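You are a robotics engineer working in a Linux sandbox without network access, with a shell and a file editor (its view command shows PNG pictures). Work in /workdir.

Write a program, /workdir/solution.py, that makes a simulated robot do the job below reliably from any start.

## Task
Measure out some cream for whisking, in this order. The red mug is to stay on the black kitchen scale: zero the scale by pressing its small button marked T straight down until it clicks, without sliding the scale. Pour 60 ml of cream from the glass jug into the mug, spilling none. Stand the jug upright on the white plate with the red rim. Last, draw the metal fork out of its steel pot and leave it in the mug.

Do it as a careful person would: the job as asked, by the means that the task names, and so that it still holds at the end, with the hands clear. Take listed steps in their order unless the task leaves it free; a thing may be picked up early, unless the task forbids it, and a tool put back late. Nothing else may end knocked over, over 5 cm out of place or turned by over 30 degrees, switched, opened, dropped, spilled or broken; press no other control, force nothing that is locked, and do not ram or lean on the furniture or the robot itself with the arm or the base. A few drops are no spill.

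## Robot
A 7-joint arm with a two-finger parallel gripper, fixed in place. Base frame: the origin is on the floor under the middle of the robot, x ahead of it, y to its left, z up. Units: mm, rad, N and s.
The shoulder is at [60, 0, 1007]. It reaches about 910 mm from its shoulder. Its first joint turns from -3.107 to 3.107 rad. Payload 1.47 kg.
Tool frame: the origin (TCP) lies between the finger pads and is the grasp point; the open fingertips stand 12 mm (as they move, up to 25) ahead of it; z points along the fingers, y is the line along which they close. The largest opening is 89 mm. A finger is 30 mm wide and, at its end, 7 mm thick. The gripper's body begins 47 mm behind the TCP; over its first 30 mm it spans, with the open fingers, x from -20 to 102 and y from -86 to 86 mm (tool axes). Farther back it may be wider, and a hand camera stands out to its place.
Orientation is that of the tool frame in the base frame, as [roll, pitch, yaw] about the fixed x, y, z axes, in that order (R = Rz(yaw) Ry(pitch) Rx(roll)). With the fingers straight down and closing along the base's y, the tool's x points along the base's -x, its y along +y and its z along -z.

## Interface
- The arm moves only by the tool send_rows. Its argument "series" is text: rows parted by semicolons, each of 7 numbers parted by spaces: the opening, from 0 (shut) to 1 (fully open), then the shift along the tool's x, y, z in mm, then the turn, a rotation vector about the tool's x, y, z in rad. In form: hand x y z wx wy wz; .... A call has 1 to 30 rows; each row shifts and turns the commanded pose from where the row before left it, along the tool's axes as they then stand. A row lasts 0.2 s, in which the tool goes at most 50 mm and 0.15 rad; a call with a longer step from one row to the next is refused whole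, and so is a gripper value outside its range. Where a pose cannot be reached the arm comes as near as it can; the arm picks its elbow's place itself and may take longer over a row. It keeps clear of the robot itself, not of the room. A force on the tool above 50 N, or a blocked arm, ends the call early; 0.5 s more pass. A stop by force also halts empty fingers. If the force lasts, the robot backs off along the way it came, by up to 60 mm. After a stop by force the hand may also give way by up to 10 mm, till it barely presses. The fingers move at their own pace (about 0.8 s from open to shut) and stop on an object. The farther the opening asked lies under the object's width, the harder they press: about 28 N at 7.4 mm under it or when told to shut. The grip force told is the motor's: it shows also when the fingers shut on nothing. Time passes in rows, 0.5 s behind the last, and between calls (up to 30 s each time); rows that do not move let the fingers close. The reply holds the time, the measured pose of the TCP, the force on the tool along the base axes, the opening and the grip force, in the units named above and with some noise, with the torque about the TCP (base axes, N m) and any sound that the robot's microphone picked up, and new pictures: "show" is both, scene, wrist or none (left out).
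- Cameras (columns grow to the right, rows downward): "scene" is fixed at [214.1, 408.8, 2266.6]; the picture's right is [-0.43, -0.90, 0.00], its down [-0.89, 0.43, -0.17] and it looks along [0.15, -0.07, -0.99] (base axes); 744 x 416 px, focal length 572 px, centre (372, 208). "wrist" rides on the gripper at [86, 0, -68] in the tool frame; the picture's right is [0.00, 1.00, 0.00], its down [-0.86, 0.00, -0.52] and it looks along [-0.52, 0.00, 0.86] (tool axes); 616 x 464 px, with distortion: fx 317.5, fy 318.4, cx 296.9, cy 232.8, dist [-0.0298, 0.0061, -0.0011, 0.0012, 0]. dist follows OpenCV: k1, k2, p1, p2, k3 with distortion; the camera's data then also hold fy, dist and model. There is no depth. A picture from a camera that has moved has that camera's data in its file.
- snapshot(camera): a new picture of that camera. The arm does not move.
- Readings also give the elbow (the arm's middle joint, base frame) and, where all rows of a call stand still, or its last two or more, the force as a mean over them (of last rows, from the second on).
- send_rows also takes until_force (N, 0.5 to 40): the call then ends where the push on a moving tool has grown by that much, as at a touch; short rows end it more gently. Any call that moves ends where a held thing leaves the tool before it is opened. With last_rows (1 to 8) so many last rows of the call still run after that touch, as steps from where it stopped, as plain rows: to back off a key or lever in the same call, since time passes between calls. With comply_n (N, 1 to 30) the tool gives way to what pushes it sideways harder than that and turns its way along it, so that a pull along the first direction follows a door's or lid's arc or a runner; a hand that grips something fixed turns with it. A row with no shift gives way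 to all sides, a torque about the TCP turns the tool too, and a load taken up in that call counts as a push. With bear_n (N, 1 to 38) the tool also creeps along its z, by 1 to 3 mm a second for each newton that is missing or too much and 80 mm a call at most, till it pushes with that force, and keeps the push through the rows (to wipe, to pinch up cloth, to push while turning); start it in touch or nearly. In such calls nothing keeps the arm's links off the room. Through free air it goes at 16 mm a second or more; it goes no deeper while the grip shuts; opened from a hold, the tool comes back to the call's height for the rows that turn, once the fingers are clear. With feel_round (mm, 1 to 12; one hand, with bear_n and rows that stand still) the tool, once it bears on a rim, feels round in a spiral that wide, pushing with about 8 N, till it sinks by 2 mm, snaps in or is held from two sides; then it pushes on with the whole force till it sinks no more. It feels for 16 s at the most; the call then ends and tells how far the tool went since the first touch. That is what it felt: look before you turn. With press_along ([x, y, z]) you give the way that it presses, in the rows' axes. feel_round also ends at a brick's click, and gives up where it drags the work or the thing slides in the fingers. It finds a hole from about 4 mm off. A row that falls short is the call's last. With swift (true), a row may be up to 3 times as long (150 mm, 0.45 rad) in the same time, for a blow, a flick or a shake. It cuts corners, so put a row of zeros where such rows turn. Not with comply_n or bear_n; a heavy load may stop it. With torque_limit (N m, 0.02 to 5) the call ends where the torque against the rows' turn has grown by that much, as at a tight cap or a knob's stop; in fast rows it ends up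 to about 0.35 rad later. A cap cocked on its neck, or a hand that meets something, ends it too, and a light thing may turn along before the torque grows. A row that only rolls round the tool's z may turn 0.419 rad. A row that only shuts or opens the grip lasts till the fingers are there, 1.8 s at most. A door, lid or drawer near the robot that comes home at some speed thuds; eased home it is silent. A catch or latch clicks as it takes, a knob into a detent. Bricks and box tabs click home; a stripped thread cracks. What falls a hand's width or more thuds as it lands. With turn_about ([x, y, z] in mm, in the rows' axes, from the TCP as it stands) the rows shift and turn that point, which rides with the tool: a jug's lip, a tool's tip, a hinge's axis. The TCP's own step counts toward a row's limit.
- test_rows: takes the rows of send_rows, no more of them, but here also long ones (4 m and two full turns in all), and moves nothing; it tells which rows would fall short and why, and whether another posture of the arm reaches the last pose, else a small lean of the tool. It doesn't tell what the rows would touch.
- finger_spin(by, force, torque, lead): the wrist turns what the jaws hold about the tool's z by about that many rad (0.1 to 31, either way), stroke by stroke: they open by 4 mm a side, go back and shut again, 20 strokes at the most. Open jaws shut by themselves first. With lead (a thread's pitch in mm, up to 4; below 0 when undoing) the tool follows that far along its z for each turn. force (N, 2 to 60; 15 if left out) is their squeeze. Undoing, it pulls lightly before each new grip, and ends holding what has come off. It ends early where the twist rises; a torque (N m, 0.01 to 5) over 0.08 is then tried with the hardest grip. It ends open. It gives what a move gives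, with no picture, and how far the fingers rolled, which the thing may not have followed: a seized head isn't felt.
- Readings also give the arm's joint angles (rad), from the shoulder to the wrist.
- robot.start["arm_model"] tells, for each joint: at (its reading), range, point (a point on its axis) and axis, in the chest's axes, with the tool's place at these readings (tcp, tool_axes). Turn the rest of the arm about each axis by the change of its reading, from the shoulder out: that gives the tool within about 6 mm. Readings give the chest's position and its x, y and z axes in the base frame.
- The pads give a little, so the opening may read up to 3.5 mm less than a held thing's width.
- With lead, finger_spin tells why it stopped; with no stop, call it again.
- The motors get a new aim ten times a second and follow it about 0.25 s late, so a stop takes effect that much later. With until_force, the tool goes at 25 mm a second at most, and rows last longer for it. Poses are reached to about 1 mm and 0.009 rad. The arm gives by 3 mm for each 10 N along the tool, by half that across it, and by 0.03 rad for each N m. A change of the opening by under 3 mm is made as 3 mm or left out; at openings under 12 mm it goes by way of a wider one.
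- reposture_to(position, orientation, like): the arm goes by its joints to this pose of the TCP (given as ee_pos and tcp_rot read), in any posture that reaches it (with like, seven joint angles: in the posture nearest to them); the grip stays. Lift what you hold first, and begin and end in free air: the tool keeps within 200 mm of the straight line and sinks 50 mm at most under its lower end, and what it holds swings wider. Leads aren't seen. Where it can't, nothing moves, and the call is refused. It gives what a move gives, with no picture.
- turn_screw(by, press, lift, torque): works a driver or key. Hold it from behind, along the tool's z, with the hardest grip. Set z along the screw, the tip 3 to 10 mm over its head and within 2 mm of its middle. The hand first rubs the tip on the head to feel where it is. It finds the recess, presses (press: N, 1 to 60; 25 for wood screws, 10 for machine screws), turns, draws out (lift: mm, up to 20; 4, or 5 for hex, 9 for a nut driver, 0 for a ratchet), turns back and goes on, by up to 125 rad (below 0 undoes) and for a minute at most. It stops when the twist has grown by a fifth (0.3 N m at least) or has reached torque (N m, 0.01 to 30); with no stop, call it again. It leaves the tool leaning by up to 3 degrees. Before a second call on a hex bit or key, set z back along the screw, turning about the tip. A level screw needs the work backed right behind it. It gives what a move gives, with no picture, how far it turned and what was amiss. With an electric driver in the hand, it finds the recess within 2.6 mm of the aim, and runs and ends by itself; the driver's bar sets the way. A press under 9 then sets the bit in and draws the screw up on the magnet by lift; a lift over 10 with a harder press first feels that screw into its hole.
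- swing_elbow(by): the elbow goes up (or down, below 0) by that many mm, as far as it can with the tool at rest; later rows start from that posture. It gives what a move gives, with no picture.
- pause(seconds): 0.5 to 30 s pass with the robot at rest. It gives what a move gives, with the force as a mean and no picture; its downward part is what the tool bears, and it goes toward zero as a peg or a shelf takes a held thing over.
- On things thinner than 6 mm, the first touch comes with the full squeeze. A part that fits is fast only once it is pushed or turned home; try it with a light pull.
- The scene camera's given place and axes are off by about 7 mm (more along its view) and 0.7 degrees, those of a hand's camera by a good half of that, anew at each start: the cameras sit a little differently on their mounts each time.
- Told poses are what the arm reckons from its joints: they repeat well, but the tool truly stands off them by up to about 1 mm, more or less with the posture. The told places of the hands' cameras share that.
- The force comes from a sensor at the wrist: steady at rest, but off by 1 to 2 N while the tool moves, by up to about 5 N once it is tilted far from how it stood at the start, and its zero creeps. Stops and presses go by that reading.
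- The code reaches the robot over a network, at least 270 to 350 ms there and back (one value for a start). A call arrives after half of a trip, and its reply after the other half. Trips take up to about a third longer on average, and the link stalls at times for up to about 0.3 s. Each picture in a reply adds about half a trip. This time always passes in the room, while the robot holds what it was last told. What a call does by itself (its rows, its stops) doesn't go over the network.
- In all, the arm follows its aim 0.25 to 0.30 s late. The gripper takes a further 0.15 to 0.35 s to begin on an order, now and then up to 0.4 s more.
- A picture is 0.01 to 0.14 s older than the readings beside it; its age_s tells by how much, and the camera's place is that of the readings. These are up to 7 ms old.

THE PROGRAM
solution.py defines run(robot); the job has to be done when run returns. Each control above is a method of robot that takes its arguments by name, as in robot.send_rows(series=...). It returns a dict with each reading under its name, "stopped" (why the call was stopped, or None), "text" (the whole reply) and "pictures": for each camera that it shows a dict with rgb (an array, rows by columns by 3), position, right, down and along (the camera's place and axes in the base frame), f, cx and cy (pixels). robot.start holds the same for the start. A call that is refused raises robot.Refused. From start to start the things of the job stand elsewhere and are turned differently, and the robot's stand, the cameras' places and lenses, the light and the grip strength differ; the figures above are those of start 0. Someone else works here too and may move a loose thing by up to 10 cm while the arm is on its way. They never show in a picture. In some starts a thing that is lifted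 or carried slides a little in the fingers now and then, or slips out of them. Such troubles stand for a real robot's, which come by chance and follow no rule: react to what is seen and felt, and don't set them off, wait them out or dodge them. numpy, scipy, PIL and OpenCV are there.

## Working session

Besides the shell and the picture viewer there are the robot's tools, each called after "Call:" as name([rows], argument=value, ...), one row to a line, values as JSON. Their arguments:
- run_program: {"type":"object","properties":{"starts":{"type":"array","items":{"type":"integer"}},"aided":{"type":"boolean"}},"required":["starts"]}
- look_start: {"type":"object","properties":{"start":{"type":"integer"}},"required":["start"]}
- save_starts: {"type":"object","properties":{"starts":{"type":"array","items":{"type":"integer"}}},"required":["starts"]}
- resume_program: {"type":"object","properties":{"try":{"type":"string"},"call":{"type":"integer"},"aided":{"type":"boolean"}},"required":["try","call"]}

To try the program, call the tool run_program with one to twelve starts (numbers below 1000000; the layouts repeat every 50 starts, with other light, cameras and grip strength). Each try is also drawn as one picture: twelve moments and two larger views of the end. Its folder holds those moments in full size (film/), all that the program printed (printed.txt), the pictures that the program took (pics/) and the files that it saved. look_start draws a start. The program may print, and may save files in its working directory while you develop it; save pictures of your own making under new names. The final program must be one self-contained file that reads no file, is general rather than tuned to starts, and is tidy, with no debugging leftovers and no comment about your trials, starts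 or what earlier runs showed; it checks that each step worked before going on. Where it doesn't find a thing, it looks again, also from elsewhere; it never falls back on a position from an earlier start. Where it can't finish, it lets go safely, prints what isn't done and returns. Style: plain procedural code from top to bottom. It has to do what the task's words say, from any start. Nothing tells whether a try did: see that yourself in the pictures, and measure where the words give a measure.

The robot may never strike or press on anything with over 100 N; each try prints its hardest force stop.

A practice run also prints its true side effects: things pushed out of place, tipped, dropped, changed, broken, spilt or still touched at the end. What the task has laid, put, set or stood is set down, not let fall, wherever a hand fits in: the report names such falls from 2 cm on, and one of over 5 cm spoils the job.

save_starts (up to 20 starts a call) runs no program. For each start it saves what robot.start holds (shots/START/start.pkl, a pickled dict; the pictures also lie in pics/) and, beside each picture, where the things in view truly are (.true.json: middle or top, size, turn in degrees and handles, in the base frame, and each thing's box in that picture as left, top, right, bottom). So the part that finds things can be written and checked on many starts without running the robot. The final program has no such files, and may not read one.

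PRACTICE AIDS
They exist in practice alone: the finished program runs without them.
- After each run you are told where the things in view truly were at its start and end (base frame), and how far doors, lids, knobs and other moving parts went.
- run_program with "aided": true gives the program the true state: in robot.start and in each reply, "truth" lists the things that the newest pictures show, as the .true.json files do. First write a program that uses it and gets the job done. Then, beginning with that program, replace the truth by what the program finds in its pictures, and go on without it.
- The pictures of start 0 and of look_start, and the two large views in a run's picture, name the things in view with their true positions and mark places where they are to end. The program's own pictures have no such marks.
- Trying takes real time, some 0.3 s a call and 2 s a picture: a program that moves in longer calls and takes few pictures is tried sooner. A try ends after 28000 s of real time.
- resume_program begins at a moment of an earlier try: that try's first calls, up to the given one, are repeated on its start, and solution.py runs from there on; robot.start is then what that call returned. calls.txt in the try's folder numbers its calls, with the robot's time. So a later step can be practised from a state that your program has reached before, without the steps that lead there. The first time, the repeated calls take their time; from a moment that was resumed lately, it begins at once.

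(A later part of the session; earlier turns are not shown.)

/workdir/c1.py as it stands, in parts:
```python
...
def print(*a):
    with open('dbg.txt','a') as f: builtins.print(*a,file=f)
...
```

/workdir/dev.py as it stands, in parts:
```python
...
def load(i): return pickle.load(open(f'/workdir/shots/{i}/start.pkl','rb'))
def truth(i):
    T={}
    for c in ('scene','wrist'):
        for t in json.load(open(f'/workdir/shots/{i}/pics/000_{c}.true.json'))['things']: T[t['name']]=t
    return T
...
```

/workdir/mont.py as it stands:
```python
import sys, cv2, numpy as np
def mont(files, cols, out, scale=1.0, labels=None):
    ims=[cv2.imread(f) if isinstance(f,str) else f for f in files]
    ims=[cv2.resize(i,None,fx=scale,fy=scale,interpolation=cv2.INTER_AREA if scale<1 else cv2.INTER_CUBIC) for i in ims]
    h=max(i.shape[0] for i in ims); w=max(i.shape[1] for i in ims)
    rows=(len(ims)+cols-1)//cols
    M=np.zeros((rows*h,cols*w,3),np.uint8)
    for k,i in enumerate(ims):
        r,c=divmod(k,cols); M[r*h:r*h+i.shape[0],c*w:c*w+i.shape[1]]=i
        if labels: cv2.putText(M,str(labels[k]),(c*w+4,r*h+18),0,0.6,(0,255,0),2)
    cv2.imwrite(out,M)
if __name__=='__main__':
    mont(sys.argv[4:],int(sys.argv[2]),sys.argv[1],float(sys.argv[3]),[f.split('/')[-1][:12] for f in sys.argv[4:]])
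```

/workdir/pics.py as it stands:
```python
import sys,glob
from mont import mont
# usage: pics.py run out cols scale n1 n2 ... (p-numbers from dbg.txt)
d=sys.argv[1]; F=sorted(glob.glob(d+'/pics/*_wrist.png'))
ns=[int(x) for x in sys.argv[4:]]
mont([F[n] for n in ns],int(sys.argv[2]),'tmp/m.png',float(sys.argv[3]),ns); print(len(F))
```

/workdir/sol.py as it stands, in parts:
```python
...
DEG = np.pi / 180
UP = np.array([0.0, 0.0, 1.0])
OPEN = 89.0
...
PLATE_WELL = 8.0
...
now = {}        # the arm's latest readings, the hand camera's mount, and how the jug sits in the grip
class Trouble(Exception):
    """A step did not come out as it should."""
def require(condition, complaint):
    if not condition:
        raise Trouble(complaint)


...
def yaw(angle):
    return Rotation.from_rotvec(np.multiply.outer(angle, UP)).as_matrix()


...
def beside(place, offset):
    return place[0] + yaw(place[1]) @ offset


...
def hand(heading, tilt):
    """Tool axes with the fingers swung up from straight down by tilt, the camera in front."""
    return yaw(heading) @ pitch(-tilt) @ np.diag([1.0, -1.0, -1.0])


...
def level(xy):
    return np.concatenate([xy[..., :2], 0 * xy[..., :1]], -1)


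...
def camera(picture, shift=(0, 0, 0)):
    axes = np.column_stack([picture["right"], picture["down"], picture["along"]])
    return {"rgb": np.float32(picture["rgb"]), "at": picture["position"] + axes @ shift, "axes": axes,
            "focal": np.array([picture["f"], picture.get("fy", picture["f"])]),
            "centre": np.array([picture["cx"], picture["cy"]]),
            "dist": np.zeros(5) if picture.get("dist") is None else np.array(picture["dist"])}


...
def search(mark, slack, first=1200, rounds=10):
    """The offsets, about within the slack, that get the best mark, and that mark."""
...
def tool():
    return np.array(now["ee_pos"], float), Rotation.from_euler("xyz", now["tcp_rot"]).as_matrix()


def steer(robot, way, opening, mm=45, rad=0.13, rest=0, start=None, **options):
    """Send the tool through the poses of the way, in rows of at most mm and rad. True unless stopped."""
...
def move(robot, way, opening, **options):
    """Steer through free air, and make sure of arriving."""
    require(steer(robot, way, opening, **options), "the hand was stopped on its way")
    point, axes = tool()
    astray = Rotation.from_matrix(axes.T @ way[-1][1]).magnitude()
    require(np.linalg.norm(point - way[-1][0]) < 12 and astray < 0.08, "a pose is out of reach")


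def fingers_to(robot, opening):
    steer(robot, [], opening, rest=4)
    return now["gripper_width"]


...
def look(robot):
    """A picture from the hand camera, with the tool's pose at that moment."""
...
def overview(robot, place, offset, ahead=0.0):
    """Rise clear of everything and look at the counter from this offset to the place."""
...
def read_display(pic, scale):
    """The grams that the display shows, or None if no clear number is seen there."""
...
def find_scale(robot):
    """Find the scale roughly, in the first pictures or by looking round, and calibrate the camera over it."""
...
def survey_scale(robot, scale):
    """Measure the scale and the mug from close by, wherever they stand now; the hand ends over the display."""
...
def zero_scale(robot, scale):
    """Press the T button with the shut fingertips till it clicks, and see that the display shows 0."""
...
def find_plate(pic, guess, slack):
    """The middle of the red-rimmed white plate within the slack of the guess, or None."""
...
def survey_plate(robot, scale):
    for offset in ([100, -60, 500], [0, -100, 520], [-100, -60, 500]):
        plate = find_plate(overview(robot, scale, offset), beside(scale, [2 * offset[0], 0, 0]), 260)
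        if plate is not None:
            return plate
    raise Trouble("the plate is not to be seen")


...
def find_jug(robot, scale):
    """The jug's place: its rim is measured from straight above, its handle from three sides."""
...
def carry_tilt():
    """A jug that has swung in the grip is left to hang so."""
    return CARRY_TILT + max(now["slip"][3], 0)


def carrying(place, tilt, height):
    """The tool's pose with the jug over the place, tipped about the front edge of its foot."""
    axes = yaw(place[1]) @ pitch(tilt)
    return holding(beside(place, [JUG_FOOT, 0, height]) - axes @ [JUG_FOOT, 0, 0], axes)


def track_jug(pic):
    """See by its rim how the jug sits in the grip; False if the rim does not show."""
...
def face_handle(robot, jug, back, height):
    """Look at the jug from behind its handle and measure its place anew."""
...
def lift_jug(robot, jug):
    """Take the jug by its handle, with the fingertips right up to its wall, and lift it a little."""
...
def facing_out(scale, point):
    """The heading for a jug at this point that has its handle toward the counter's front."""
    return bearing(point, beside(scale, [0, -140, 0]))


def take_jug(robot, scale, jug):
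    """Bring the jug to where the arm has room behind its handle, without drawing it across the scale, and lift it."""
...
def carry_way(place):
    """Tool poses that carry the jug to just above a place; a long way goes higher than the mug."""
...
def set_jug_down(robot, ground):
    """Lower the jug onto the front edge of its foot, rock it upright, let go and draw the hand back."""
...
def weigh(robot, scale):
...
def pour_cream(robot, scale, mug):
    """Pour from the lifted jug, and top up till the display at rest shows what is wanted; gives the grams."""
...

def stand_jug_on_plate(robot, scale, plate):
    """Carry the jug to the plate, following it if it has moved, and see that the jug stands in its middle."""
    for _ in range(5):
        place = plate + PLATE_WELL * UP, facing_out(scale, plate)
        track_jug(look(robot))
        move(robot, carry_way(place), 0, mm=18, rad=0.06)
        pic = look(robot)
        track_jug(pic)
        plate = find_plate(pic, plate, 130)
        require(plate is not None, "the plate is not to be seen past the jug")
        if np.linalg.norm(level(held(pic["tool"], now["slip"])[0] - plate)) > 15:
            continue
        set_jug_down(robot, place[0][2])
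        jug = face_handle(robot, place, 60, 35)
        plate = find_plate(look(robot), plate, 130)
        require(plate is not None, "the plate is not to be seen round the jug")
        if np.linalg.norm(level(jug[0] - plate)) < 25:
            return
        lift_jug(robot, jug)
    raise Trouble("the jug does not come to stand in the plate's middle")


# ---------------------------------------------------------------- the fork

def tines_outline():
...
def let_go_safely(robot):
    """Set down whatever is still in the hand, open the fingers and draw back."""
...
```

Call:
run_program(starts=[3,4,14,25,26,27,28,29,30,31,32,33])

```text
start 3: the program ran to its end; ended at 247 s after 171 calls; force stops 0; side effects: none; picture: runs/027_start3/film.png
truly, at the start (base frame, mm): kitchen scale tare button middle [374.0, 169.0, 889.0], slid to -0.0 (shut 0.0, open 2.0); cream jug middle [323.0, 505.0, 935.0], turned -79.0 degrees; mug middle [422.0, 295.0, 934.0], turned 45.0 degrees; dessert plate middle [506.0, 56.0, 882.0], turned 58.0 degrees; fork middle [516.0, 508.0, 964.0], turned -101.0 degrees; kitchen scale middle [396.0, 269.0, 879.0], turned -45.0 degrees; wooden spoon middle [597.0, 407.0, 1028.0], turned -16.0 degrees; copper saucepan middle [544.0, 615.0, 1422.0], turned -135.0 degrees; wooden spatula middle [603.0, 447.0, 1029.0], turned 65.0 degrees
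truly, at the end (base frame, mm): kitchen scale tare button middle [374.0, 169.0, 889.0], slid to -0.0 (shut 0.0, open 2.0); cream jug middle [472.0, 77.0, 943.0], turned 152.0 degrees; mug middle [422.0, 295.0, 934.0], turned 45.0 degrees; dessert plate middle [506.0, 56.0, 882.0], turned 58.0 degrees; fork middle [399.0, 254.0, 973.0], turned -108.0 degrees; kitchen scale middle [396.0, 269.0, 879.0], turned -45.0 degrees; wooden spoon middle [597.0, 407.0, 1028.0], turned 120.0 degrees; wooden spatula middle [603.0, 447.0, 1029.0], turned 65.0 degrees; utensil pot middle [587.0, 417.0, 955.0], turned -45.0 degrees; utensil pot middle [517.0, 516.0, 945.0], turned -46.0 degrees
truly, parts that move: kitchen scale tare button slides from 0 (shut) to 2 (open) mm: -0 at the start, -0 to 1.4 on the way, -0 at the end
Poured 60 g of cream.
All done.

start 4: the program ran to its end; ended at 273 s after 176 calls; force stops 0; side effects: none; picture: runs/027_start4/film.png
truly, at the start (base frame, mm): kitchen scale tare button middle [409.0, 275.0, 889.0], slid to -0.0 (shut 0.0, open 2.0); cream jug middle [282.0, 603.0, 935.0], turned 75.0 degrees; mug middle [458.0, 401.0, 934.0], turned 45.0 degrees; dessert plate middle [603.0, 166.0, 882.0], turned 167.0 degrees; fork middle [551.0, 613.0, 964.0], turned -101.0 degrees; kitchen scale middle [431.0, 375.0, 879.0], turned -45.0 degrees
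truly, at the end (base frame, mm): kitchen scale tare button middle [409.0, 275.0, 889.0], slid to -0.0 (shut 0.0, open 2.0); cream jug middle [584.0, 176.0, 943.0], turned 158.0 degrees; mug middle [458.0, 401.0, 934.0], turned 45.0 degrees; dessert plate middle [603.0, 166.0, 882.0], turned 167.0 degrees; fork middle [435.0, 360.0, 973.0], turned -109.0 degrees; kitchen scale middle [431.0, 375.0, 879.0], turned -45.0 degrees; wooden spoon middle [633.0, 513.0, 1028.0], turned 120.0 degrees; wooden spatula middle [638.0, 553.0, 1029.0], turned 65.0 degrees; utensil pot middle [622.0, 523.0, 955.0], turned -45.0 degrees; utensil pot middle [552.0, 622.0, 945.0], turned -45.0 degrees
truly, parts that move: kitchen scale tare button slides from 0 (shut) to 2 (open) mm: -0 at the start, -0 to 1.4 on the way, -0 at the end
Poured 59 g of cream.
All done.

start 14: the program ran to its end; ended at 265 s after 175 calls; force stops 0; side effects: none; picture: runs/027_start14/film.png
truly, at the start (base frame, mm): kitchen scale tare button middle [409.0, 275.0, 889.0], slid to -0.0 (shut 0.0, open 2.0); cream jug middle [348.0, 506.0, 935.0], turned -130.0 degrees; mug middle [458.0, 401.0, 934.0], turned 45.0 degrees; dessert plate middle [584.0, 177.0, 882.0], turned 37.0 degrees; fork middle [551.0, 613.0, 964.0], turned -101.0 degrees; kitchen scale middle [431.0, 375.0, 879.0], turned -45.0 degrees
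truly, at the end (base frame, mm): kitchen scale tare button middle [409.0, 275.0, 889.0], slid to -0.0 (shut 0.0, open 2.0); cream jug middle [548.0, 194.0, 943.0], turned 159.0 degrees; mug middle [458.0, 401.0, 934.0], turned 45.0 degrees; dessert plate middle [584.0, 177.0, 882.0], turned 37.0 degrees; fork middle [437.0, 359.0, 973.0], turned -106.0 degrees; kitchen scale middle [431.0, 375.0, 879.0], turned -45.0 degrees; wooden spoon middle [633.0, 513.0, 1028.0], turned 120.0 degrees; wooden spatula middle [638.0, 553.0, 1029.0], turned 65.0 degrees; utensil pot middle [622.0, 523.0, 955.0], turned -45.0 degrees; utensil pot middle [552.0, 622.0, 945.0], turned -45.0 degrees
truly, parts that move: kitchen scale tare button slides from 0 (shut) to 2 (open) mm: -0 at the start, -0 to 1.4 on the way, -0 at the end
Poured 60 g of cream.
All done.

start 25: the program ran to its end; ended at 242 s after 170 calls; force stops 0; side effects: none; picture: runs/027_start25/film.png
truly, at the start (base frame, mm): kitchen scale tare button middle [409.0, 275.0, 889.0], slid to -0.0 (shut 0.0, open 2.0); cream jug middle [308.0, 629.0, 935.0], turned -131.0 degrees; mug middle [458.0, 401.0, 934.0], turned 45.0 degrees; dessert plate middle [694.0, 302.0, 882.0], turned 62.0 degrees; fork middle [551.0, 613.0, 964.0], turned -101.0 degrees; kitchen scale middle [431.0, 375.0, 879.0], turned -45.0 degrees
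truly, at the end (base frame, mm): kitchen scale tare button middle [409.0, 275.0, 889.0], slid to -0.0 (shut 0.0, open 2.0); cream jug middle [667.0, 301.0, 943.0], turned -176.0 degrees; mug middle [458.0, 401.0, 934.0], turned 45.0 degrees; dessert plate middle [694.0, 302.0, 882.0], turned 62.0 degrees; fork middle [437.0, 359.0, 973.0], turned -106.0 degrees; kitchen scale middle [431.0, 375.0, 879.0], turned -45.0 degrees; wooden spoon middle [633.0, 513.0, 1028.0], turned 120.0 degrees; wooden spatula middle [638.0, 553.0, 1029.0], turned 65.0 degrees; utensil pot middle [622.0, 523.0, 955.0], turned -45.0 degrees; utensil pot middle [553.0, 621.0, 945.0], turned -47.0 degrees
truly, parts that move: kitchen scale tare button slides from 0 (shut) to 2 (open) mm: -0 at the start, -0 to 1.4 on the way, -0 at the end
Poured 59 g of cream.
All done.

start 26: the program ran to its end; ended at 306 s after 199 calls; force stops 0; side effects: none; picture: runs/027_start26/film.png
truly, at the start (base frame, mm): kitchen scale tare button middle [339.0, 275.0, 889.0], slid to -0.0 (shut 0.0, open 2.0); cream jug middle [136.0, 471.0, 935.0], turned 58.0 degrees; mug middle [387.0, 401.0, 934.0], turned 45.0 degrees; dessert plate middle [581.0, 233.0, 882.0], turned -63.0 degrees; fork middle [480.0, 613.0, 964.0], turned -101.0 degrees; kitchen scale middle [361.0, 375.0, 879.0], turned -45.0 degrees; wooden spoon middle [562.0, 513.0, 1028.0], turned -16.0 degrees
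truly, at the end (base frame, mm): kitchen scale tare button middle [339.0, 275.0, 889.0], slid to -0.0 (shut 0.0, open 2.0); cream jug middle [552.0, 238.0, 943.0], turned 173.0 degrees; mug middle [387.0, 401.0, 934.0], turned 45.0 degrees; dessert plate middle [581.0, 233.0, 882.0], turned -63.0 degrees; fork middle [366.0, 359.0, 973.0], turned -106.0 degrees; kitchen scale middle [361.0, 375.0, 879.0], turned -45.0 degrees; wooden spoon middle [562.0, 513.0, 1028.0], turned 120.0 degrees; wooden spatula middle [567.0, 553.0, 1029.0], turned 65.0 degrees; utensil pot middle [552.0, 523.0, 955.0], turned -45.0 degrees; utensil pot middle [481.0, 622.0, 945.0], turned -45.0 degrees
truly, parts that move: kitchen scale tare button slides from 0 (shut) to 2 (open) mm: -0 at the start, -0 to 1.4 on the way, -0 at the end
While trying to pour the cream: the jug has slid in the fingers.
Poured 62 g of cream.
All done.

start 27: the program ran to its end; ended at 245 s after 168 calls; force stops 0; side effects: none; picture: runs/027_start27/film.png
truly, at the start (base frame, mm): kitchen scale tare button middle [409.0, 275.0, 889.0], slid to -0.0 (shut 0.0, open 2.0); cream jug middle [265.0, 488.0, 935.0], turned 103.0 degrees; mug middle [458.0, 401.0, 934.0], turned 45.0 degrees; dessert plate middle [633.0, 191.0, 882.0], turned 56.0 degrees; fork middle [551.0, 613.0, 964.0], turned -101.0 degrees; kitchen scale middle [431.0, 375.0, 879.0], turned -45.0 degrees
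truly, at the end (base frame, mm): kitchen scale tare button middle [409.0, 275.0, 889.0], slid to -0.0 (shut 0.0, open 2.0); cream jug middle [609.0, 200.0, 943.0], turned 165.0 degrees; mug middle [458.0, 401.0, 934.0], turned 45.0 degrees; dessert plate middle [633.0, 191.0, 882.0], turned 56.0 degrees; fork middle [435.0, 360.0, 973.0], turned -108.0 degrees; kitchen scale middle [431.0, 375.0, 879.0], turned -45.0 degrees; wooden spoon middle [633.0, 513.0, 1028.0], turned 120.0 degrees; wooden spatula middle [638.0, 553.0, 1029.0], turned 65.0 degrees; utensil pot middle [622.0, 523.0, 955.0], turned -45.0 degrees; utensil pot middle [552.0, 622.0, 945.0], turned -45.0 degrees
truly, parts that move: kitchen scale tare button slides from 0 (shut) to 2 (open) mm: -0 at the start, -0 to 1.4 on the way, -0 at the end
Poured 60 g of cream.
All done.

start 28: the program ran to its end; ended at 260 s after 164 calls; force stops 0; side effects: none; picture: runs/027_start28/film.png
truly, at the start (base frame, mm): kitchen scale tare button middle [409.0, 275.0, 889.0], slid to -0.0 (shut 0.0, open 2.0); cream jug middle [362.0, 610.0, 935.0], turned 50.0 degrees; mug middle [458.0, 401.0, 934.0], turned 45.0 degrees; dessert plate middle [517.0, 135.0, 882.0], turned 41.0 degrees; fork middle [551.0, 613.0, 964.0], turned -101.0 degrees; kitchen scale middle [431.0, 375.0, 879.0], turned -45.0 degrees
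truly, at the end (base frame, mm): kitchen scale tare button middle [409.0, 275.0, 889.0], slid to -0.0 (shut 0.0, open 2.0); cream jug middle [488.0, 156.0, 943.0], turned 142.0 degrees; mug middle [458.0, 401.0, 934.0], turned 45.0 degrees; dessert plate middle [517.0, 135.0, 882.0], turned 41.0 degrees; fork middle [436.0, 359.0, 973.0], turned -106.0 degrees; kitchen scale middle [431.0, 375.0, 879.0], turned -45.0 degrees; wooden spoon middle [633.0, 513.0, 1028.0], turned 120.0 degrees; wooden spatula middle [638.0, 553.0, 1029.0], turned 65.0 degrees; utensil pot middle [622.0, 523.0, 955.0], turned -45.0 degrees; utensil pot middle [553.0, 621.0, 945.0], turned -47.0 degrees
truly, parts that move: kitchen scale tare button slides from 0 (shut) to 2 (open) mm: -0 at the start, -0 to 1.4 on the way, -0 at the end
Poured 60 g of cream.
All done.

start 29: the program ran to its end; ended at 252 s after 169 calls; force stops 0; side effects: none; picture: runs/027_start29/film.png
truly, at the start (base frame, mm): kitchen scale tare button middle [339.0, 204.0, 889.0], slid to -0.0 (shut 0.0, open 2.0); cream jug middle [228.0, 530.0, 935.0], turned -6.0 degrees; mug middle [387.0, 330.0, 934.0], turned 45.0 degrees; dessert plate middle [571.0, 188.0, 882.0], turned 119.0 degrees; fork middle [480.0, 543.0, 964.0], turned -101.0 degrees; kitchen scale middle [361.0, 304.0, 879.0], turned -45.0 degrees; wooden spoon middle [562.0, 443.0, 1028.0], turned -16.0 degrees; wooden spatula middle [567.0, 483.0, 1029.0], turned 65.0 degrees
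truly, at the end (base frame, mm): kitchen scale tare button middle [339.0, 204.0, 889.0], slid to -0.0 (shut 0.0, open 2.0); cream jug middle [552.0, 190.0, 943.0], turned 177.0 degrees; mug middle [388.0, 331.0, 934.0], turned 45.0 degrees; dessert plate middle [571.0, 188.0, 882.0], turned 119.0 degrees; fork middle [366.0, 290.0, 973.0], turned -107.0 degrees; kitchen scale middle [361.0, 304.0, 879.0], turned -45.0 degrees; wooden spoon middle [562.0, 443.0, 1028.0], turned 120.0 degrees; wooden spatula middle [567.0, 483.0, 1029.0], turned 65.0 degrees; utensil pot middle [552.0, 453.0, 955.0], turned -45.0 degrees; utensil pot middle [481.0, 552.0, 945.0], turned -45.0 degrees
truly, parts that move: kitchen scale tare button slides from 0 (shut) to 2 (open) mm: -0 at the start, -0 to 1.4 on the way, -0 at the end
Poured 60 g of cream.
All done.

start 30: the program ran to its end; ended at 254 s after 173 calls; force stops 0; side effects: none; picture: runs/027_start30/film.png
truly, at the start (base frame, mm): kitchen scale tare button middle [339.0, 275.0, 889.0], slid to -0.0 (shut 0.0, open 2.0); cream jug middle [127.0, 485.0, 935.0], turned 19.0 degrees; mug middle [387.0, 401.0, 934.0], turned 45.0 degrees; dessert plate middle [489.0, 110.0, 882.0], turned 13.0 degrees; fork middle [480.0, 613.0, 964.0], turned -101.0 degrees; kitchen scale middle [361.0, 375.0, 879.0], turned -45.0 degrees
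truly, at the end (base frame, mm): kitchen scale tare button middle [339.0, 275.0, 889.0], slid to -0.0 (shut 0.0, open 2.0); cream jug middle [457.0, 137.0, 943.0], turned 144.0 degrees; mug middle [387.0, 401.0, 934.0], turned 45.0 degrees; dessert plate middle [489.0, 110.0, 882.0], turned 13.0 degrees; fork middle [364.0, 360.0, 973.0], turned -107.0 degrees; kitchen scale middle [361.0, 375.0, 879.0], turned -45.0 degrees; wooden spoon middle [562.0, 513.0, 1028.0], turned 120.0 degrees; wooden spatula middle [567.0, 553.0, 1029.0], turned 65.0 degrees; utensil pot middle [552.0, 523.0, 955.0], turned -45.0 degrees; utensil pot middle [481.0, 622.0, 945.0], turned -45.0 degrees
truly, parts that move: kitchen scale tare button slides from 0 (shut) to 2 (open) mm: -0 at the start, -0 to 1.5 on the way, -0 at the end
Poured 60 g of cream.
All done.

start 31: the program ran to its end; ended at 264 s after 176 calls; force stops 0; side effects: none; picture: runs/027_start31/film.png
truly, at the start (base frame, mm): kitchen scale tare button middle [409.0, 204.0, 889.0], slid to -0.0 (shut 0.0, open 2.0); cream jug middle [353.0, 539.0, 935.0], turned -58.0 degrees; mug middle [458.0, 330.0, 934.0], turned 45.0 degrees; dessert plate middle [540.0, 72.0, 882.0], turned 180.0 degrees; fork middle [551.0, 543.0, 964.0], turned -101.0 degrees; kitchen scale middle [431.0, 304.0, 879.0], turned -45.0 degrees; wooden spoon middle [633.0, 442.0, 1028.0], turned -16.0 degrees
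truly, at the end (base frame, mm): kitchen scale tare button middle [409.0, 204.0, 889.0], slid to -0.0 (shut 0.0, open 2.0); cream jug middle [516.0, 91.0, 943.0], turned 148.0 degrees; mug middle [458.0, 331.0, 934.0], turned 45.0 degrees; dessert plate middle [540.0, 72.0, 882.0], turned 180.0 degrees; fork middle [434.0, 290.0, 973.0], turned -109.0 degrees; kitchen scale middle [431.0, 304.0, 879.0], turned -45.0 degrees; wooden spoon middle [633.0, 442.0, 1028.0], turned 120.0 degrees; wooden spatula middle [638.0, 482.0, 1029.0], turned 65.0 degrees; utensil pot middle [622.0, 452.0, 955.0], turned -45.0 degrees; dishwasher program dial middle [284.0, 185.0, 752.0], turned to 0.0 degrees (shut 0.0, open 240.0); utensil pot middle [552.0, 551.0, 945.0], turned -45.0 degrees
truly, parts that move: kitchen scale tare button slides from 0 (shut) to 2 (open) mm: -0 at the start, -0 to 1.4 on the way, -0 at the end; dishwasher program dial turns from 0 (shut) to 240 (open) degrees: 0 at the start, 0 to 0 on the way, 0 at the end
Poured 60 g of cream.
All done.

start 32: the program ran to its end; ended at 256 s after 179 calls; force stops 0; side effects: none; picture: runs/027_start32/film.png
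truly, at the start (base frame, mm): kitchen scale tare button middle [339.0, 275.0, 889.0], slid to -0.0 (shut 0.0, open 2.0); cream jug middle [107.0, 492.0, 935.0], turned 169.0 degrees; mug middle [387.0, 401.0, 934.0], turned 45.0 degrees; dessert plate middle [466.0, 129.0, 882.0], turned -77.0 degrees; fork middle [480.0, 613.0, 964.0], turned -101.0 degrees; kitchen scale middle [361.0, 375.0, 879.0], turned -45.0 degrees; wooden spoon middle [562.0, 513.0, 1028.0], turned -16.0 degrees
truly, at the end (base frame, mm): kitchen scale tare button middle [339.0, 275.0, 889.0], slid to -0.0 (shut 0.0, open 2.0); cream jug middle [448.0, 145.0, 943.0], turned 144.0 degrees; mug middle [387.0, 401.0, 934.0], turned 45.0 degrees; dessert plate middle [466.0, 129.0, 882.0], turned -77.0 degrees; fork middle [365.0, 359.0, 973.0], turned -107.0 degrees; kitchen scale middle [361.0, 375.0, 879.0], turned -45.0 degrees; wooden spoon middle [562.0, 513.0, 1028.0], turned 120.0 degrees; wooden spatula middle [567.0, 553.0, 1029.0], turned 65.0 degrees; utensil pot middle [552.0, 523.0, 955.0], turned -45.0 degrees; utensil pot middle [481.0, 622.0, 945.0], turned -45.0 degrees
truly, parts that move: kitchen scale tare button slides from 0 (shut) to 2 (open) mm: -0 at the start, -0 to 1.5 on the way, -0 at the end
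Poured 61 g of cream.
All done.

start 33: the program ran to its end; ended at 259 s after 172 calls; force stops 0; side effects: none; picture: runs/027_start33/film.png
truly, at the start (base frame, mm): kitchen scale tare button middle [339.0, 275.0, 889.0], slid to -0.0 (shut 0.0, open 2.0); cream jug middle [156.0, 482.0, 935.0], turned -84.0 degrees; mug middle [387.0, 401.0, 934.0], turned 45.0 degrees; dessert plate middle [489.0, 151.0, 882.0], turned 90.0 degrees; fork middle [480.0, 614.0, 964.0], turned -101.0 degrees; kitchen scale middle [361.0, 375.0, 879.0], turned -45.0 degrees
truly, at the end (base frame, mm): kitchen scale tare button middle [339.0, 275.0, 889.0], slid to -0.0 (shut 0.0, open 2.0); cream jug middle [471.0, 162.0, 943.0], turned 151.0 degrees; mug middle [387.0, 401.0, 934.0], turned 45.0 degrees; dessert plate middle [489.0, 151.0, 882.0], turned 90.0 degrees; fork middle [363.0, 360.0, 973.0], turned -108.0 degrees; kitchen scale middle [361.0, 375.0, 879.0], turned -45.0 degrees; wooden spoon middle [562.0, 513.0, 1028.0], turned 120.0 degrees; wooden spatula middle [567.0, 553.0, 1029.0], turned 65.0 degrees; utensil pot middle [552.0, 523.0, 955.0], turned -45.0 degrees; utensil pot middle [481.0, 622.0, 945.0], turned -45.0 degrees
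truly, parts that move: kitchen scale tare button slides from 0 (shut) to 2 (open) mm: -0 at the start, -0 to 1.4 on the way, -0 at the end
Poured 63 g of cream.
All done.
```

```bash
cd /workdir; for s in 33 26; do echo == $s; awk '/lift_jug/{buf=""} {buf=buf"\n"$0} /^pour_cream.*-> [0-9]/{print buf; exit}' runs/027_start$s/dbg.txt | python -c "
import sys,re
o=[]
for l in sys.stdin:
    m=re.search(r'read_display t(\d+) p\d+ -> (\w+)',l)
    if m: o.append('t%s:%sg'%m.groups())
    m=re.search(r'slip \[(.*?)\]',l)
    if m: v=m.group(1).split(','); o.append('(%s%s)'%(v[2].strip(),v[3]))
    if 'dose' in l: o.append('DOSE '+l.split('->')[1].split()[0])
print(' '.join(o))"; done; for s in 21 22; do echo == 025 $s; grep "read_display\|dose" runs/025_start$s/dbg.txt | sed 's/.*read_display t\([0-9]*\) p[0-9]* -> \([0-9A-Za-z]*\).*/t\1:\2g/; s/ dose.*/DOSE/' | tr '\n' ' '; echo; done; for s in 3 14 30 4; do echo == $s; awk '/^pour_cream/{f=1} f{print} /^stand_jug/{exit}' runs/027_start$s/dbg.txt | cut -c1-140; done
```

```text
== 33
t92:0g (0.5 0.6) t103:0g (-0.3 0.2) t105:0g (0.3 0.4) t106:0g (0.3 0.5) t108:0g (0.7 0.6) t110:0g (0.5 0.5) t112:0g (0.5 0.5) t114:0g (0.6 0.6) t116:0g (0.6 0.6) t118:0g (0.9 0.7) t120:0g (0.0 0.4) t122:0g (5.2 2.2) t124:8g (-0.3 0.4) t126:21g (1.0 0.8) t127:28g (1.0 0.9) t129:33g (1.0 0.8) t131:37g (-1.0 0.1) t133:41g (-0.9 0.1) t135:45g (-1.0 0.0) t137:47g (-0.2 0.4) t139:50g (-1.2 -0.1) t140:52g (-1.2 -0.2) t142:54g (-1.1 -0.1) t144:55g (-0.7 0.1) t146:56g (-0.6 0.2) t148:53g (-0.6 0.2) t150:54g (-0.5 0.3) t152:55g (-0.5 0.3) t154:56g (0.5 0.6) t156:57g (0.7 0.6) t157:62g DOSE 1.159 t160:63g t164:63g
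== 26
t140:0g (-0.1 -0.6) t150:0g (0.1 -0.4) t152:0g (0.2 -0.4) t154:0g (0.3 -0.3) t156:0g (0.5 -0.3) t158:0g (0.5 -0.3) t160:0g (0.9 -0.2) t162:0g (0.7 -0.2) t164:0g (0.2 -0.4) t166:6g (0.6 -0.2) t168:16g (0.4 -0.4) t169:25g (-2.0 -1.4) t171:32g (-0.8 -0.8) t173:37g (-2.6 -2.5) t175:41g (-1.3 -1.1) t177:45g (-1.3 -1.1) t179:46g (-1.0 -0.9) t181:49g (-1.0 -0.9) t182:52g (-1.9 -1.4) t184:53g (-2.3 -1.5) t186:55g (-0.7 -0.7) t188:56g (-0.5 -0.6) t190:53g (-0.9 -0.8) t192:54g (-0.3 -0.6) t194:56g (-1.3 -1.1) t196:57g (-1.4 -1.1) t197:57g (-1.4 -1.1) t199:59g DOSE 1.081 t202:62g t206:62g
== 025 21
t27:0g t92:0g t101:0g t103:0g t104:0g t107:0g t109:0g t111:0g t113:0g t114:0g t116:0g t118:0g t120:6g t122:17g t124:25g t125:31g t127:36g t129:41g t131:44g t133:47g t134:49g t136:51g t138:54g t140:55g t142:57g t144:54g t145:54g t147:55g t149:56g t151:58g t153:58g t154:58g t156:58g t158:60g DOSE t161:62g t165:62g t200:62g t261:115g 
== 025 22
t28:0g t70:0g t77:0g t79:0g t81:0g t83:0g t85:0g t87:0g t89:0g t91:0g t93:7g t95:16g t97:25g t99:32g t101:38g t103:42g t105:45g t107:47g t109:49g t110:52g t112:54g t114:55g t116:56g t118:53g t120:54g t122:54g t124:55g t126:57g t128:58g t130:58g t132:60g DOSE t134:62g t138:62g t175:62g t236:115g 
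== 3
pour_cream t154 p51 -> 60  cpu7.7
 track_jug t154 p52 -> True slip [-0.1, -1.2, 2.0, 0.7] [0.65] 
 carry_way t154 p52 -> (([211.4, 291.4, 1145.4],M),([477.4, 72.8, 1145.4],M),([477.4, 72.8, 1042.4],M))  
 track_jug t163 p53 -> True slip [0.2, -0.3, -2.7, 6.7] [0.56] 
 find_plate t163 p53 -> [505.6, 56.5, 869.6] [0.37] 
  # call 126 [478.1, 72.3, 1019.1] [0.5, -0.1, -2.5]  stopped in row 12: the force on the tool changed by as much as was ask
  track_jug t167 p54 -> True slip [0.8, -0.7, 0.6, 8.7] [0.69] 
  # call 129 [426.2, 101.8, 977.0] [0.2, 0.2, -2.5]  stopped in row 3: the force on the tool changed by as much as was aske
 set_jug_down t176 p54 -> None  
  fit_handle t178 p55 -> (-0.497,0.678)  
 face_handle t178 p55 -> ([490.7, 65.7, 877.6],-0.497) [0.66] 
 find_plate t178 p56 -> [504.0, 57.4, 869.6] [0.42] 
stand_jug_on_plate t178 p56 -> None  cpu0.6
== 14
pour_cream t164 p53 -> 60  cpu8.0
 track_jug t164 p54 -> True slip [2.8, -1.2, -1.6, 3.3] [0.65] 
 carry_way t164 p54 -> (([249.5, 397.3, 1152.9],M),([562.6, 188.1, 1152.9],M),([562.6, 188.1, 1049.9],M))  
 track_jug t175 p55 -> True slip [3.6, 0.3, -6.4, 9.4] [0.42] 
 find_plate t175 p55 -> [585.0, 176.0, 869.6] [0.37] 
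  # call 130 [561.8, 189.0, 1026.0] [1.7, 0.0, -3.4]  stopped in row 14: the force on the tool changed by as much as was ask
  track_jug t180 p56 -> True slip [4.1, 0.0, -3.1, 11.3] [0.54] 
  # call 133 [498.2, 213.5, 982.1] [3.0, -0.8, -0.9]  stopped in row 3: the force on the tool changed by as much as was aske
 set_jug_down t190 p56 -> None  
  fit_handle t192 p57 -> (-0.390,0.686)  
 face_handle t192 p57 -> ([569.4, 185.6, 877.6],-0.390) [0.6] 
 find_plate t192 p58 -> [583.8, 176.5, 869.6] [0.42] 
stand_jug_on_plate t192 p58 -> None  cpu0.7
== 30
pour_cream t158 p52 -> 60  cpu8.1
 track_jug t158 p53 -> True slip [0.3, -1.2, 0.3, 0.6] [0.66] 
 carry_way t158 p53 -> (([179.0, 396.9, 1146.5],M),([464.7, 130.5, 1146.5],M),([464.7, 130.5, 1043.5],M))  
 track_jug t168 p54 -> True slip [3.2, -0.2, -5.4, 7.6] [0.45] 
 find_plate t168 p54 -> [490.0, 110.4, 869.0] [0.36] 
  # call 128 [464.5, 130.9, 1021.9] [-0.3, 0.4, -3.3]  stopped in row 12: the force on the tool changed by as much as was ask
  track_jug t171 p55 -> True slip [1.9, -0.4, -2.7, 9.4] [0.45] 
  # call 131 [413.2, 168.2, 980.8] [0.5, -1.0, -0.7]  stopped in row 3: the force on the tool changed by as much as was aske
 set_jug_down t181 p55 -> None  
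  fit_handle t182 p56 -> (-0.647,0.639)  
 face_handle t182 p56 -> ([475.6, 123.2, 877.0],-0.647) [0.54] 
 find_plate t182 p57 -> [488.9, 111.1, 869.0] [0.42] 
stand_jug_on_plate t182 p57 -> None  cpu0.6
== 4
pour_cream t173 p53 -> 59  cpu8.1
 track_jug t173 p54 -> True slip [0.3, -1.3, 0.4, 0.4] [0.62] 
 carry_way t173 p54 -> (([249.0, 397.0, 1145.9],M),([574.1, 178.6, 1145.9],M),([574.1, 178.6, 1042.9],M))  
 track_jug t183 p55 -> True slip [0.2, -1.2, 0.6, 0.5] [0.53] 
 find_plate t183 p55 -> [602.3, 165.7, 868.8] [0.34] 
  # call 130 [574.4, 179.2, 1009.4] [2.3, -0.8, -2.2]  stopped in row 17: the force on the tool changed by as much as was ask
  track_jug t188 p56 -> True slip [0.3, -1.4, 0.4, 0.4] [0.52] 
  # call 133 [537.2, 195.3, 976.4] [3.7, -0.9, -2.1]  stopped in row 4: the force on the tool changed by as much as was aske
 set_jug_down t197 p56 -> None  
  fit_handle t198 p57 -> (-0.421,0.665)  
 face_handle t198 p57 -> ([604.1, 166.2, 876.8],-0.421) [0.4] 
 find_plate t198 p58 -> [601.2, 166.1, 868.8] [0.41] 
stand_jug_on_plate t198 p58 -> None  cpu0.6
```

```bash
cd /workdir && for d in runs/027_start* runs/025_start[012] runs/025_start2[03456]; do echo -n "$(basename $d) "; grep "read_display\|dose" $d/dbg.txt | sed 's/.*read_display t\([0-9]*\) p[0-9]* -> \([0-9A-Za-z]*\).*/\2/; s/ dose.*/D/' | awk '$1=="D"||($1>=45&&$1<100)' | tr '\n' ' '; echo; done; grep read_display runs/027_start33/dbg.txt | sed -n '24,36p'
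```

```text
027_start14 45 48 50 52 53 55 56 58 59 D 56 56 56 57 58 59 D 60 60 60 
027_start25 48 50 52 54 55 56 57 58 55 55 57 58 59 D 59 59 59 
027_start26 45 46 49 52 53 55 56 53 54 56 57 57 59 D 62 62 62 
027_start27 47 48 51 54 56 57 58 55 56 58 59 D 60 60 60 
027_start28 47 51 53 55 56 52 53 53 55 57 59 D 60 60 60 
027_start29 47 50 52 53 55 56 58 54 54 54 57 58 59 D 60 60 60 
027_start3 48 51 53 55 55 56 57 59 D 56 57 58 60 D 60 60 60 
027_start30 46 48 52 53 55 51 52 54 55 55 56 59 D 60 60 60 
027_start31 45 47 50 52 54 55 57 58 60 D 57 57 57 57 57 59 D 60 60 60 
027_start32 47 48 50 53 55 56 57 59 D 56 56 56 57 58 60 D 61 61 61 
027_start33 45 47 50 52 54 55 56 53 54 55 56 57 62 D 63 63 63 
027_start4 46 51 53 55 55 56 56 58 60 D 58 58 58 59 D 59 59 59 
025_start0 47 50 54 56 57 59 D 56 56 56 57 58 58 59 D 59 59 59 
025_start1 45 49 51 53 54 51 51 54 56 56 56 57 59 D 61 61 61 
025_start2 45 47 49 53 57 D 55 56 56 58 59 D 60 60 60 
025_start20 46 48 51 54 56 53 53 53 55 56 58 59 D 60 60 60 
025_start23 48 50 52 54 56 57 59 D 55 56 56 56 57 57 57 58 60 D 61 61 61 
025_start24 45 47 50 52 54 55 56 58 55 55 55 57 57 58 59 D 61 61 61 
025_start25 47 50 53 54 56 56 57 59 D 56 57 58 59 D 60 60 60 
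025_start26 45 48 50 53 55 56 58 59 D 56 56 57 57 57 59 D 59 59 59 
  read_display t142 p42 -> 54 [0.73] 
  read_display t144 p43 -> 55 [0.74] 
  read_display t146 p44 -> 56 [0.72] 
  read_display t148 p45 -> 53 [0.74] 
  read_display t150 p46 -> 54 [0.73] 
  read_display t152 p47 -> 55 [0.71] 
  read_display t154 p48 -> 56 [0.73] 
  read_display t156 p49 -> 57 [0.75] 
  read_display t157 p50 -> 62 [0.71] 
 read_display t160 p51 -> 63 [0.73] 
 read_display t164 p52 -> 63 [0.72] 
 read_display t200 p60 -> 63 [0.77] 
 read_display t258 p70 -> 117 [0.8] 
```

```bash
cd /workdir && python - <<'E'
import dev,json,glob,re
T=dev.truth(33); print(T['mug']); print(T['cream jug']); print(json.load(open('shots/33/pics/000_scene.true.json')).keys())
for d in sorted(glob.glob('runs/027_start*')+glob.glob('runs/019_start*')):
    R=[(int(t),int(g)) for t,g in re.findall(r'read_display t(\d+) p\d+ -> (\d+)',open(d+'/dbg.txt').read())]
    f=next((i for i,(t,g) in enumerate(R) if 0<g<100),None)
    if f is None: continue
    drops=[(R[i-1][0]-R[f][0],R[i][0]-R[f][0],R[i-1][1],R[i][1]) for i in range(f+1,len(R)) if R[i][1]<R[i-1][1]]
    print(d[5:],R[f],[g for t,g in R[f:f+4]],drops)
E
ls runs/027_start33; grep -c . runs/027_start33/calls.txt; python pics.py runs/027_start33 3 0.7 44 45 46 49 50 52
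```

```text
{'name': 'mug', 'centre': [387.0, 401.0, 934.0], 'size': [120.0, 78.0, 92.0], 'yaw': 45.0, 'tilt': 0, 'foot_top_z': [888.0, 980.0], 'box': [260, 285, 323, 363]}
{'name': 'cream jug', 'centre': [156.0, 482.0, 935.0], 'size': [141.0, 96.0, 130.0], 'yaw': -84.0, 'tilt': 0, 'foot_top_z': [870.0, 1000.0], 'box': [307, 149, 439, 259]}
dict_keys(['time_s', 'things'])
019_start10 (120, 8) [8, 19, 26, 32] [(24, 26, 57, 54)]
019_start11 (112, 2) [2, 13, 19, 26] [(26, 28, 57, 54)]
019_start12 (119, 5) [5, 18, 25, 29] [(23, 25, 57, 53)]
019_start13 (126, 8) [8, 21, 28, 33] [(22, 24, 56, 53)]
019_start14 (118, 3) [3, 8, 11, 16] [(32, 35, 58, 55)]
019_start15 (117, 9) [9, 21, 28, 34] [(24, 27, 59, 56)]
019_start16 (118, 8) [8, 18, 26, 33] [(24, 27, 59, 56)]
019_start17 (129, 9) [9, 20, 28, 33] [(26, 29, 60, 56)]
019_start18 (103, 2) [2, 10, 19, 25] [(31, 34, 59, 57)]
019_start4 (126, 3) [3, 12, 19, 28] [(22, 24, 54, 50)]
019_start8 (121, 4) [4, 15, 23, 28] [(22, 24, 56, 54), (24, 25, 54, 53)]
019_start9 (125, 5) [5, 17, 25, 29] [(16, 17, 49, 46)]
027_start14 (117, 8) [8, 19, 26, 32] [(26, 29, 59, 56)]
027_start25 (109, 6) [6, 16, 23, 29] [(24, 25, 58, 55)]
027_start26 (166, 6) [6, 16, 25, 32] [(22, 24, 56, 53)]
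027_start27 (114, 4) [4, 14, 21, 28] [(23, 25, 58, 55)]
027_start28 (120, 6) [6, 15, 23, 31] [(21, 23, 56, 52)]
027_start29 (117, 11) [11, 23, 30, 35] [(21, 23, 58, 54)]
027_start3 (111, 2) [2, 10, 19, 26] [(26, 29, 59, 56)]
027_start30 (120, 4) [4, 14, 22, 30] [(19, 21, 55, 51)]
027_start31 (121, 7) [7, 18, 27, 33] [(25, 28, 60, 57)]
027_start32 (116, 5) [5, 14, 21, 29] [(26, 28, 59, 56)]
027_start33 (124, 8) [8, 21, 28, 33] [(22, 24, 56, 53)]
027_start4 (124, 2) [2, 8, 15, 21] [(30, 34, 60, 58)]
calls.txt
calls_dbg.txt
dbg.txt
film
film.png
pics
printed.txt
solution.py
172
71
```

View /workdir/tmp/m.png

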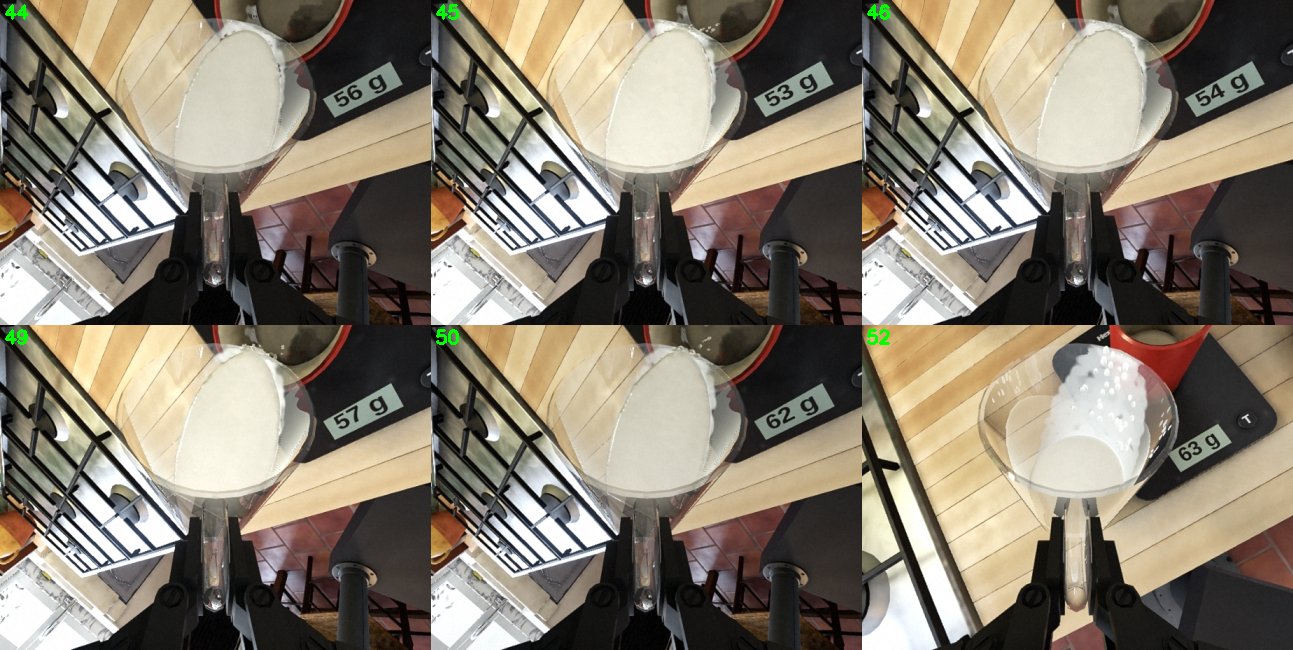

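```bash
cd /workdir && python - <<'E'
s=open('sol.py').read()
a=s.index("def stand_jug_on_plate("); b=s.index("# ---------------------------------------------------------------- the fork")
s=s[:a]+'''def stand_jug_on_plate(robot, scale, plate):
    """Carry the jug to the plate, following it if it has moved, and see that the jug stands in its middle."""
    track_jug(look(robot))
    for _ in range(5):
        move(robot, carry_way((plate + PLATE_WELL * UP, facing_out(scale, plate))), 0, mm=18, rad=0.06)
        pic = look(robot)
        track_jug(pic)
        expected, plate = plate, find_plate(pic, plate, 130)
        require(plate is not None, "the plate is not to be seen past the jug")
        if np.linalg.norm(plate - expected) > 15:
            continue
        place = plate + PLATE_WELL * UP, facing_out(scale, plate)
        move(robot, [carrying(place, carry_tilt(), 30)], 0, mm=8, rad=0.04)
        set_jug_down(robot, place[0][2])
        jug = face_handle(robot, place, 60, 35)
        plate = find_plate(look(robot), plate, 130)
        require(plate is not None, "the plate is not to be seen round the jug")
        if np.linalg.norm(level(jug[0] - plate)) < 25:
            return
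        lift_jug(robot, jug)
    raise Trouble("the jug does not come to stand in the plate's middle")


'''+s[b:]
open('sol.py','w').write(s)
E
cat > g6_drv.py <<'E'

def run(robot):
    now.update(robot.start, camera_shift=np.zeros(3), slip=np.zeros(4), jug_from=None, first_tilt=45 * DEG)
    point, axes = tool()
    wrist = camera(robot.start["pictures"]["wrist"])
    now.update(camera_at=(wrist["at"] - point) @ axes, camera_axes=axes.T @ wrist["axes"])
    scale=find_scale(robot); scale=zero_scale(robot,scale)
    for k in range(4):
        try:
            plate=survey_plate(robot,scale); scale,mug,_=survey_scale(robot,scale)
            take_jug(robot,scale,find_jug(robot,scale)); print("display",pour_cream(robot,scale,mug)); stand_jug_on_plate(robot,scale,plate); break
        except Trouble as t:
            print(t); let_go_safely(robot)
    try:
        scale,mug,_=survey_scale(robot,scale); print("display later",weigh(robot,scale)[0])
        ax=hand(scale[1]+45*DEG,62*DEG); p=mug+80*UP
        move(robot,[(p-90*ax[:,2]+40*UP,ax),(p-80*ax[:,2],ax)],OPEN,mm=30); move(robot,[(p,ax)],OPEN,mm=12); fingers_to(robot,0)
        q=beside((p,scale[1]),[-60,110,110])
        move(robot,[(p+110*UP,ax),(q,ax)],0,mm=25)
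        way=[(q,ax@yaw(a*DEG)) for a in (-60,-120,-170)]
        steer(robot,way,0,rad=0.08); robot.pause(seconds=8); print("mug tilt",np.degrees(np.arccos((tool()[1]@ax.T@UP)[2])).round())
        steer(robot,[way[1],way[0],(q,ax),(p+110*UP,ax),(p+8*UP,ax)],0,mm=25); steer(robot,[(p-5*UP,ax)],0,mm=2,until_force=4); fingers_to(robot,OPEN)
        steer(robot,[(p-80*ax[:,2],ax)],OPEN,mm=20)
        pic=overview(robot,scale,[0,-60,340]); print("display emptied",read_display(pic,scale))
    except Trouble as t: print(t)
E
cat sol.py g6_drv.py dbg.py > solution.py && python -c "import solution"
```

```text
(no output)
```

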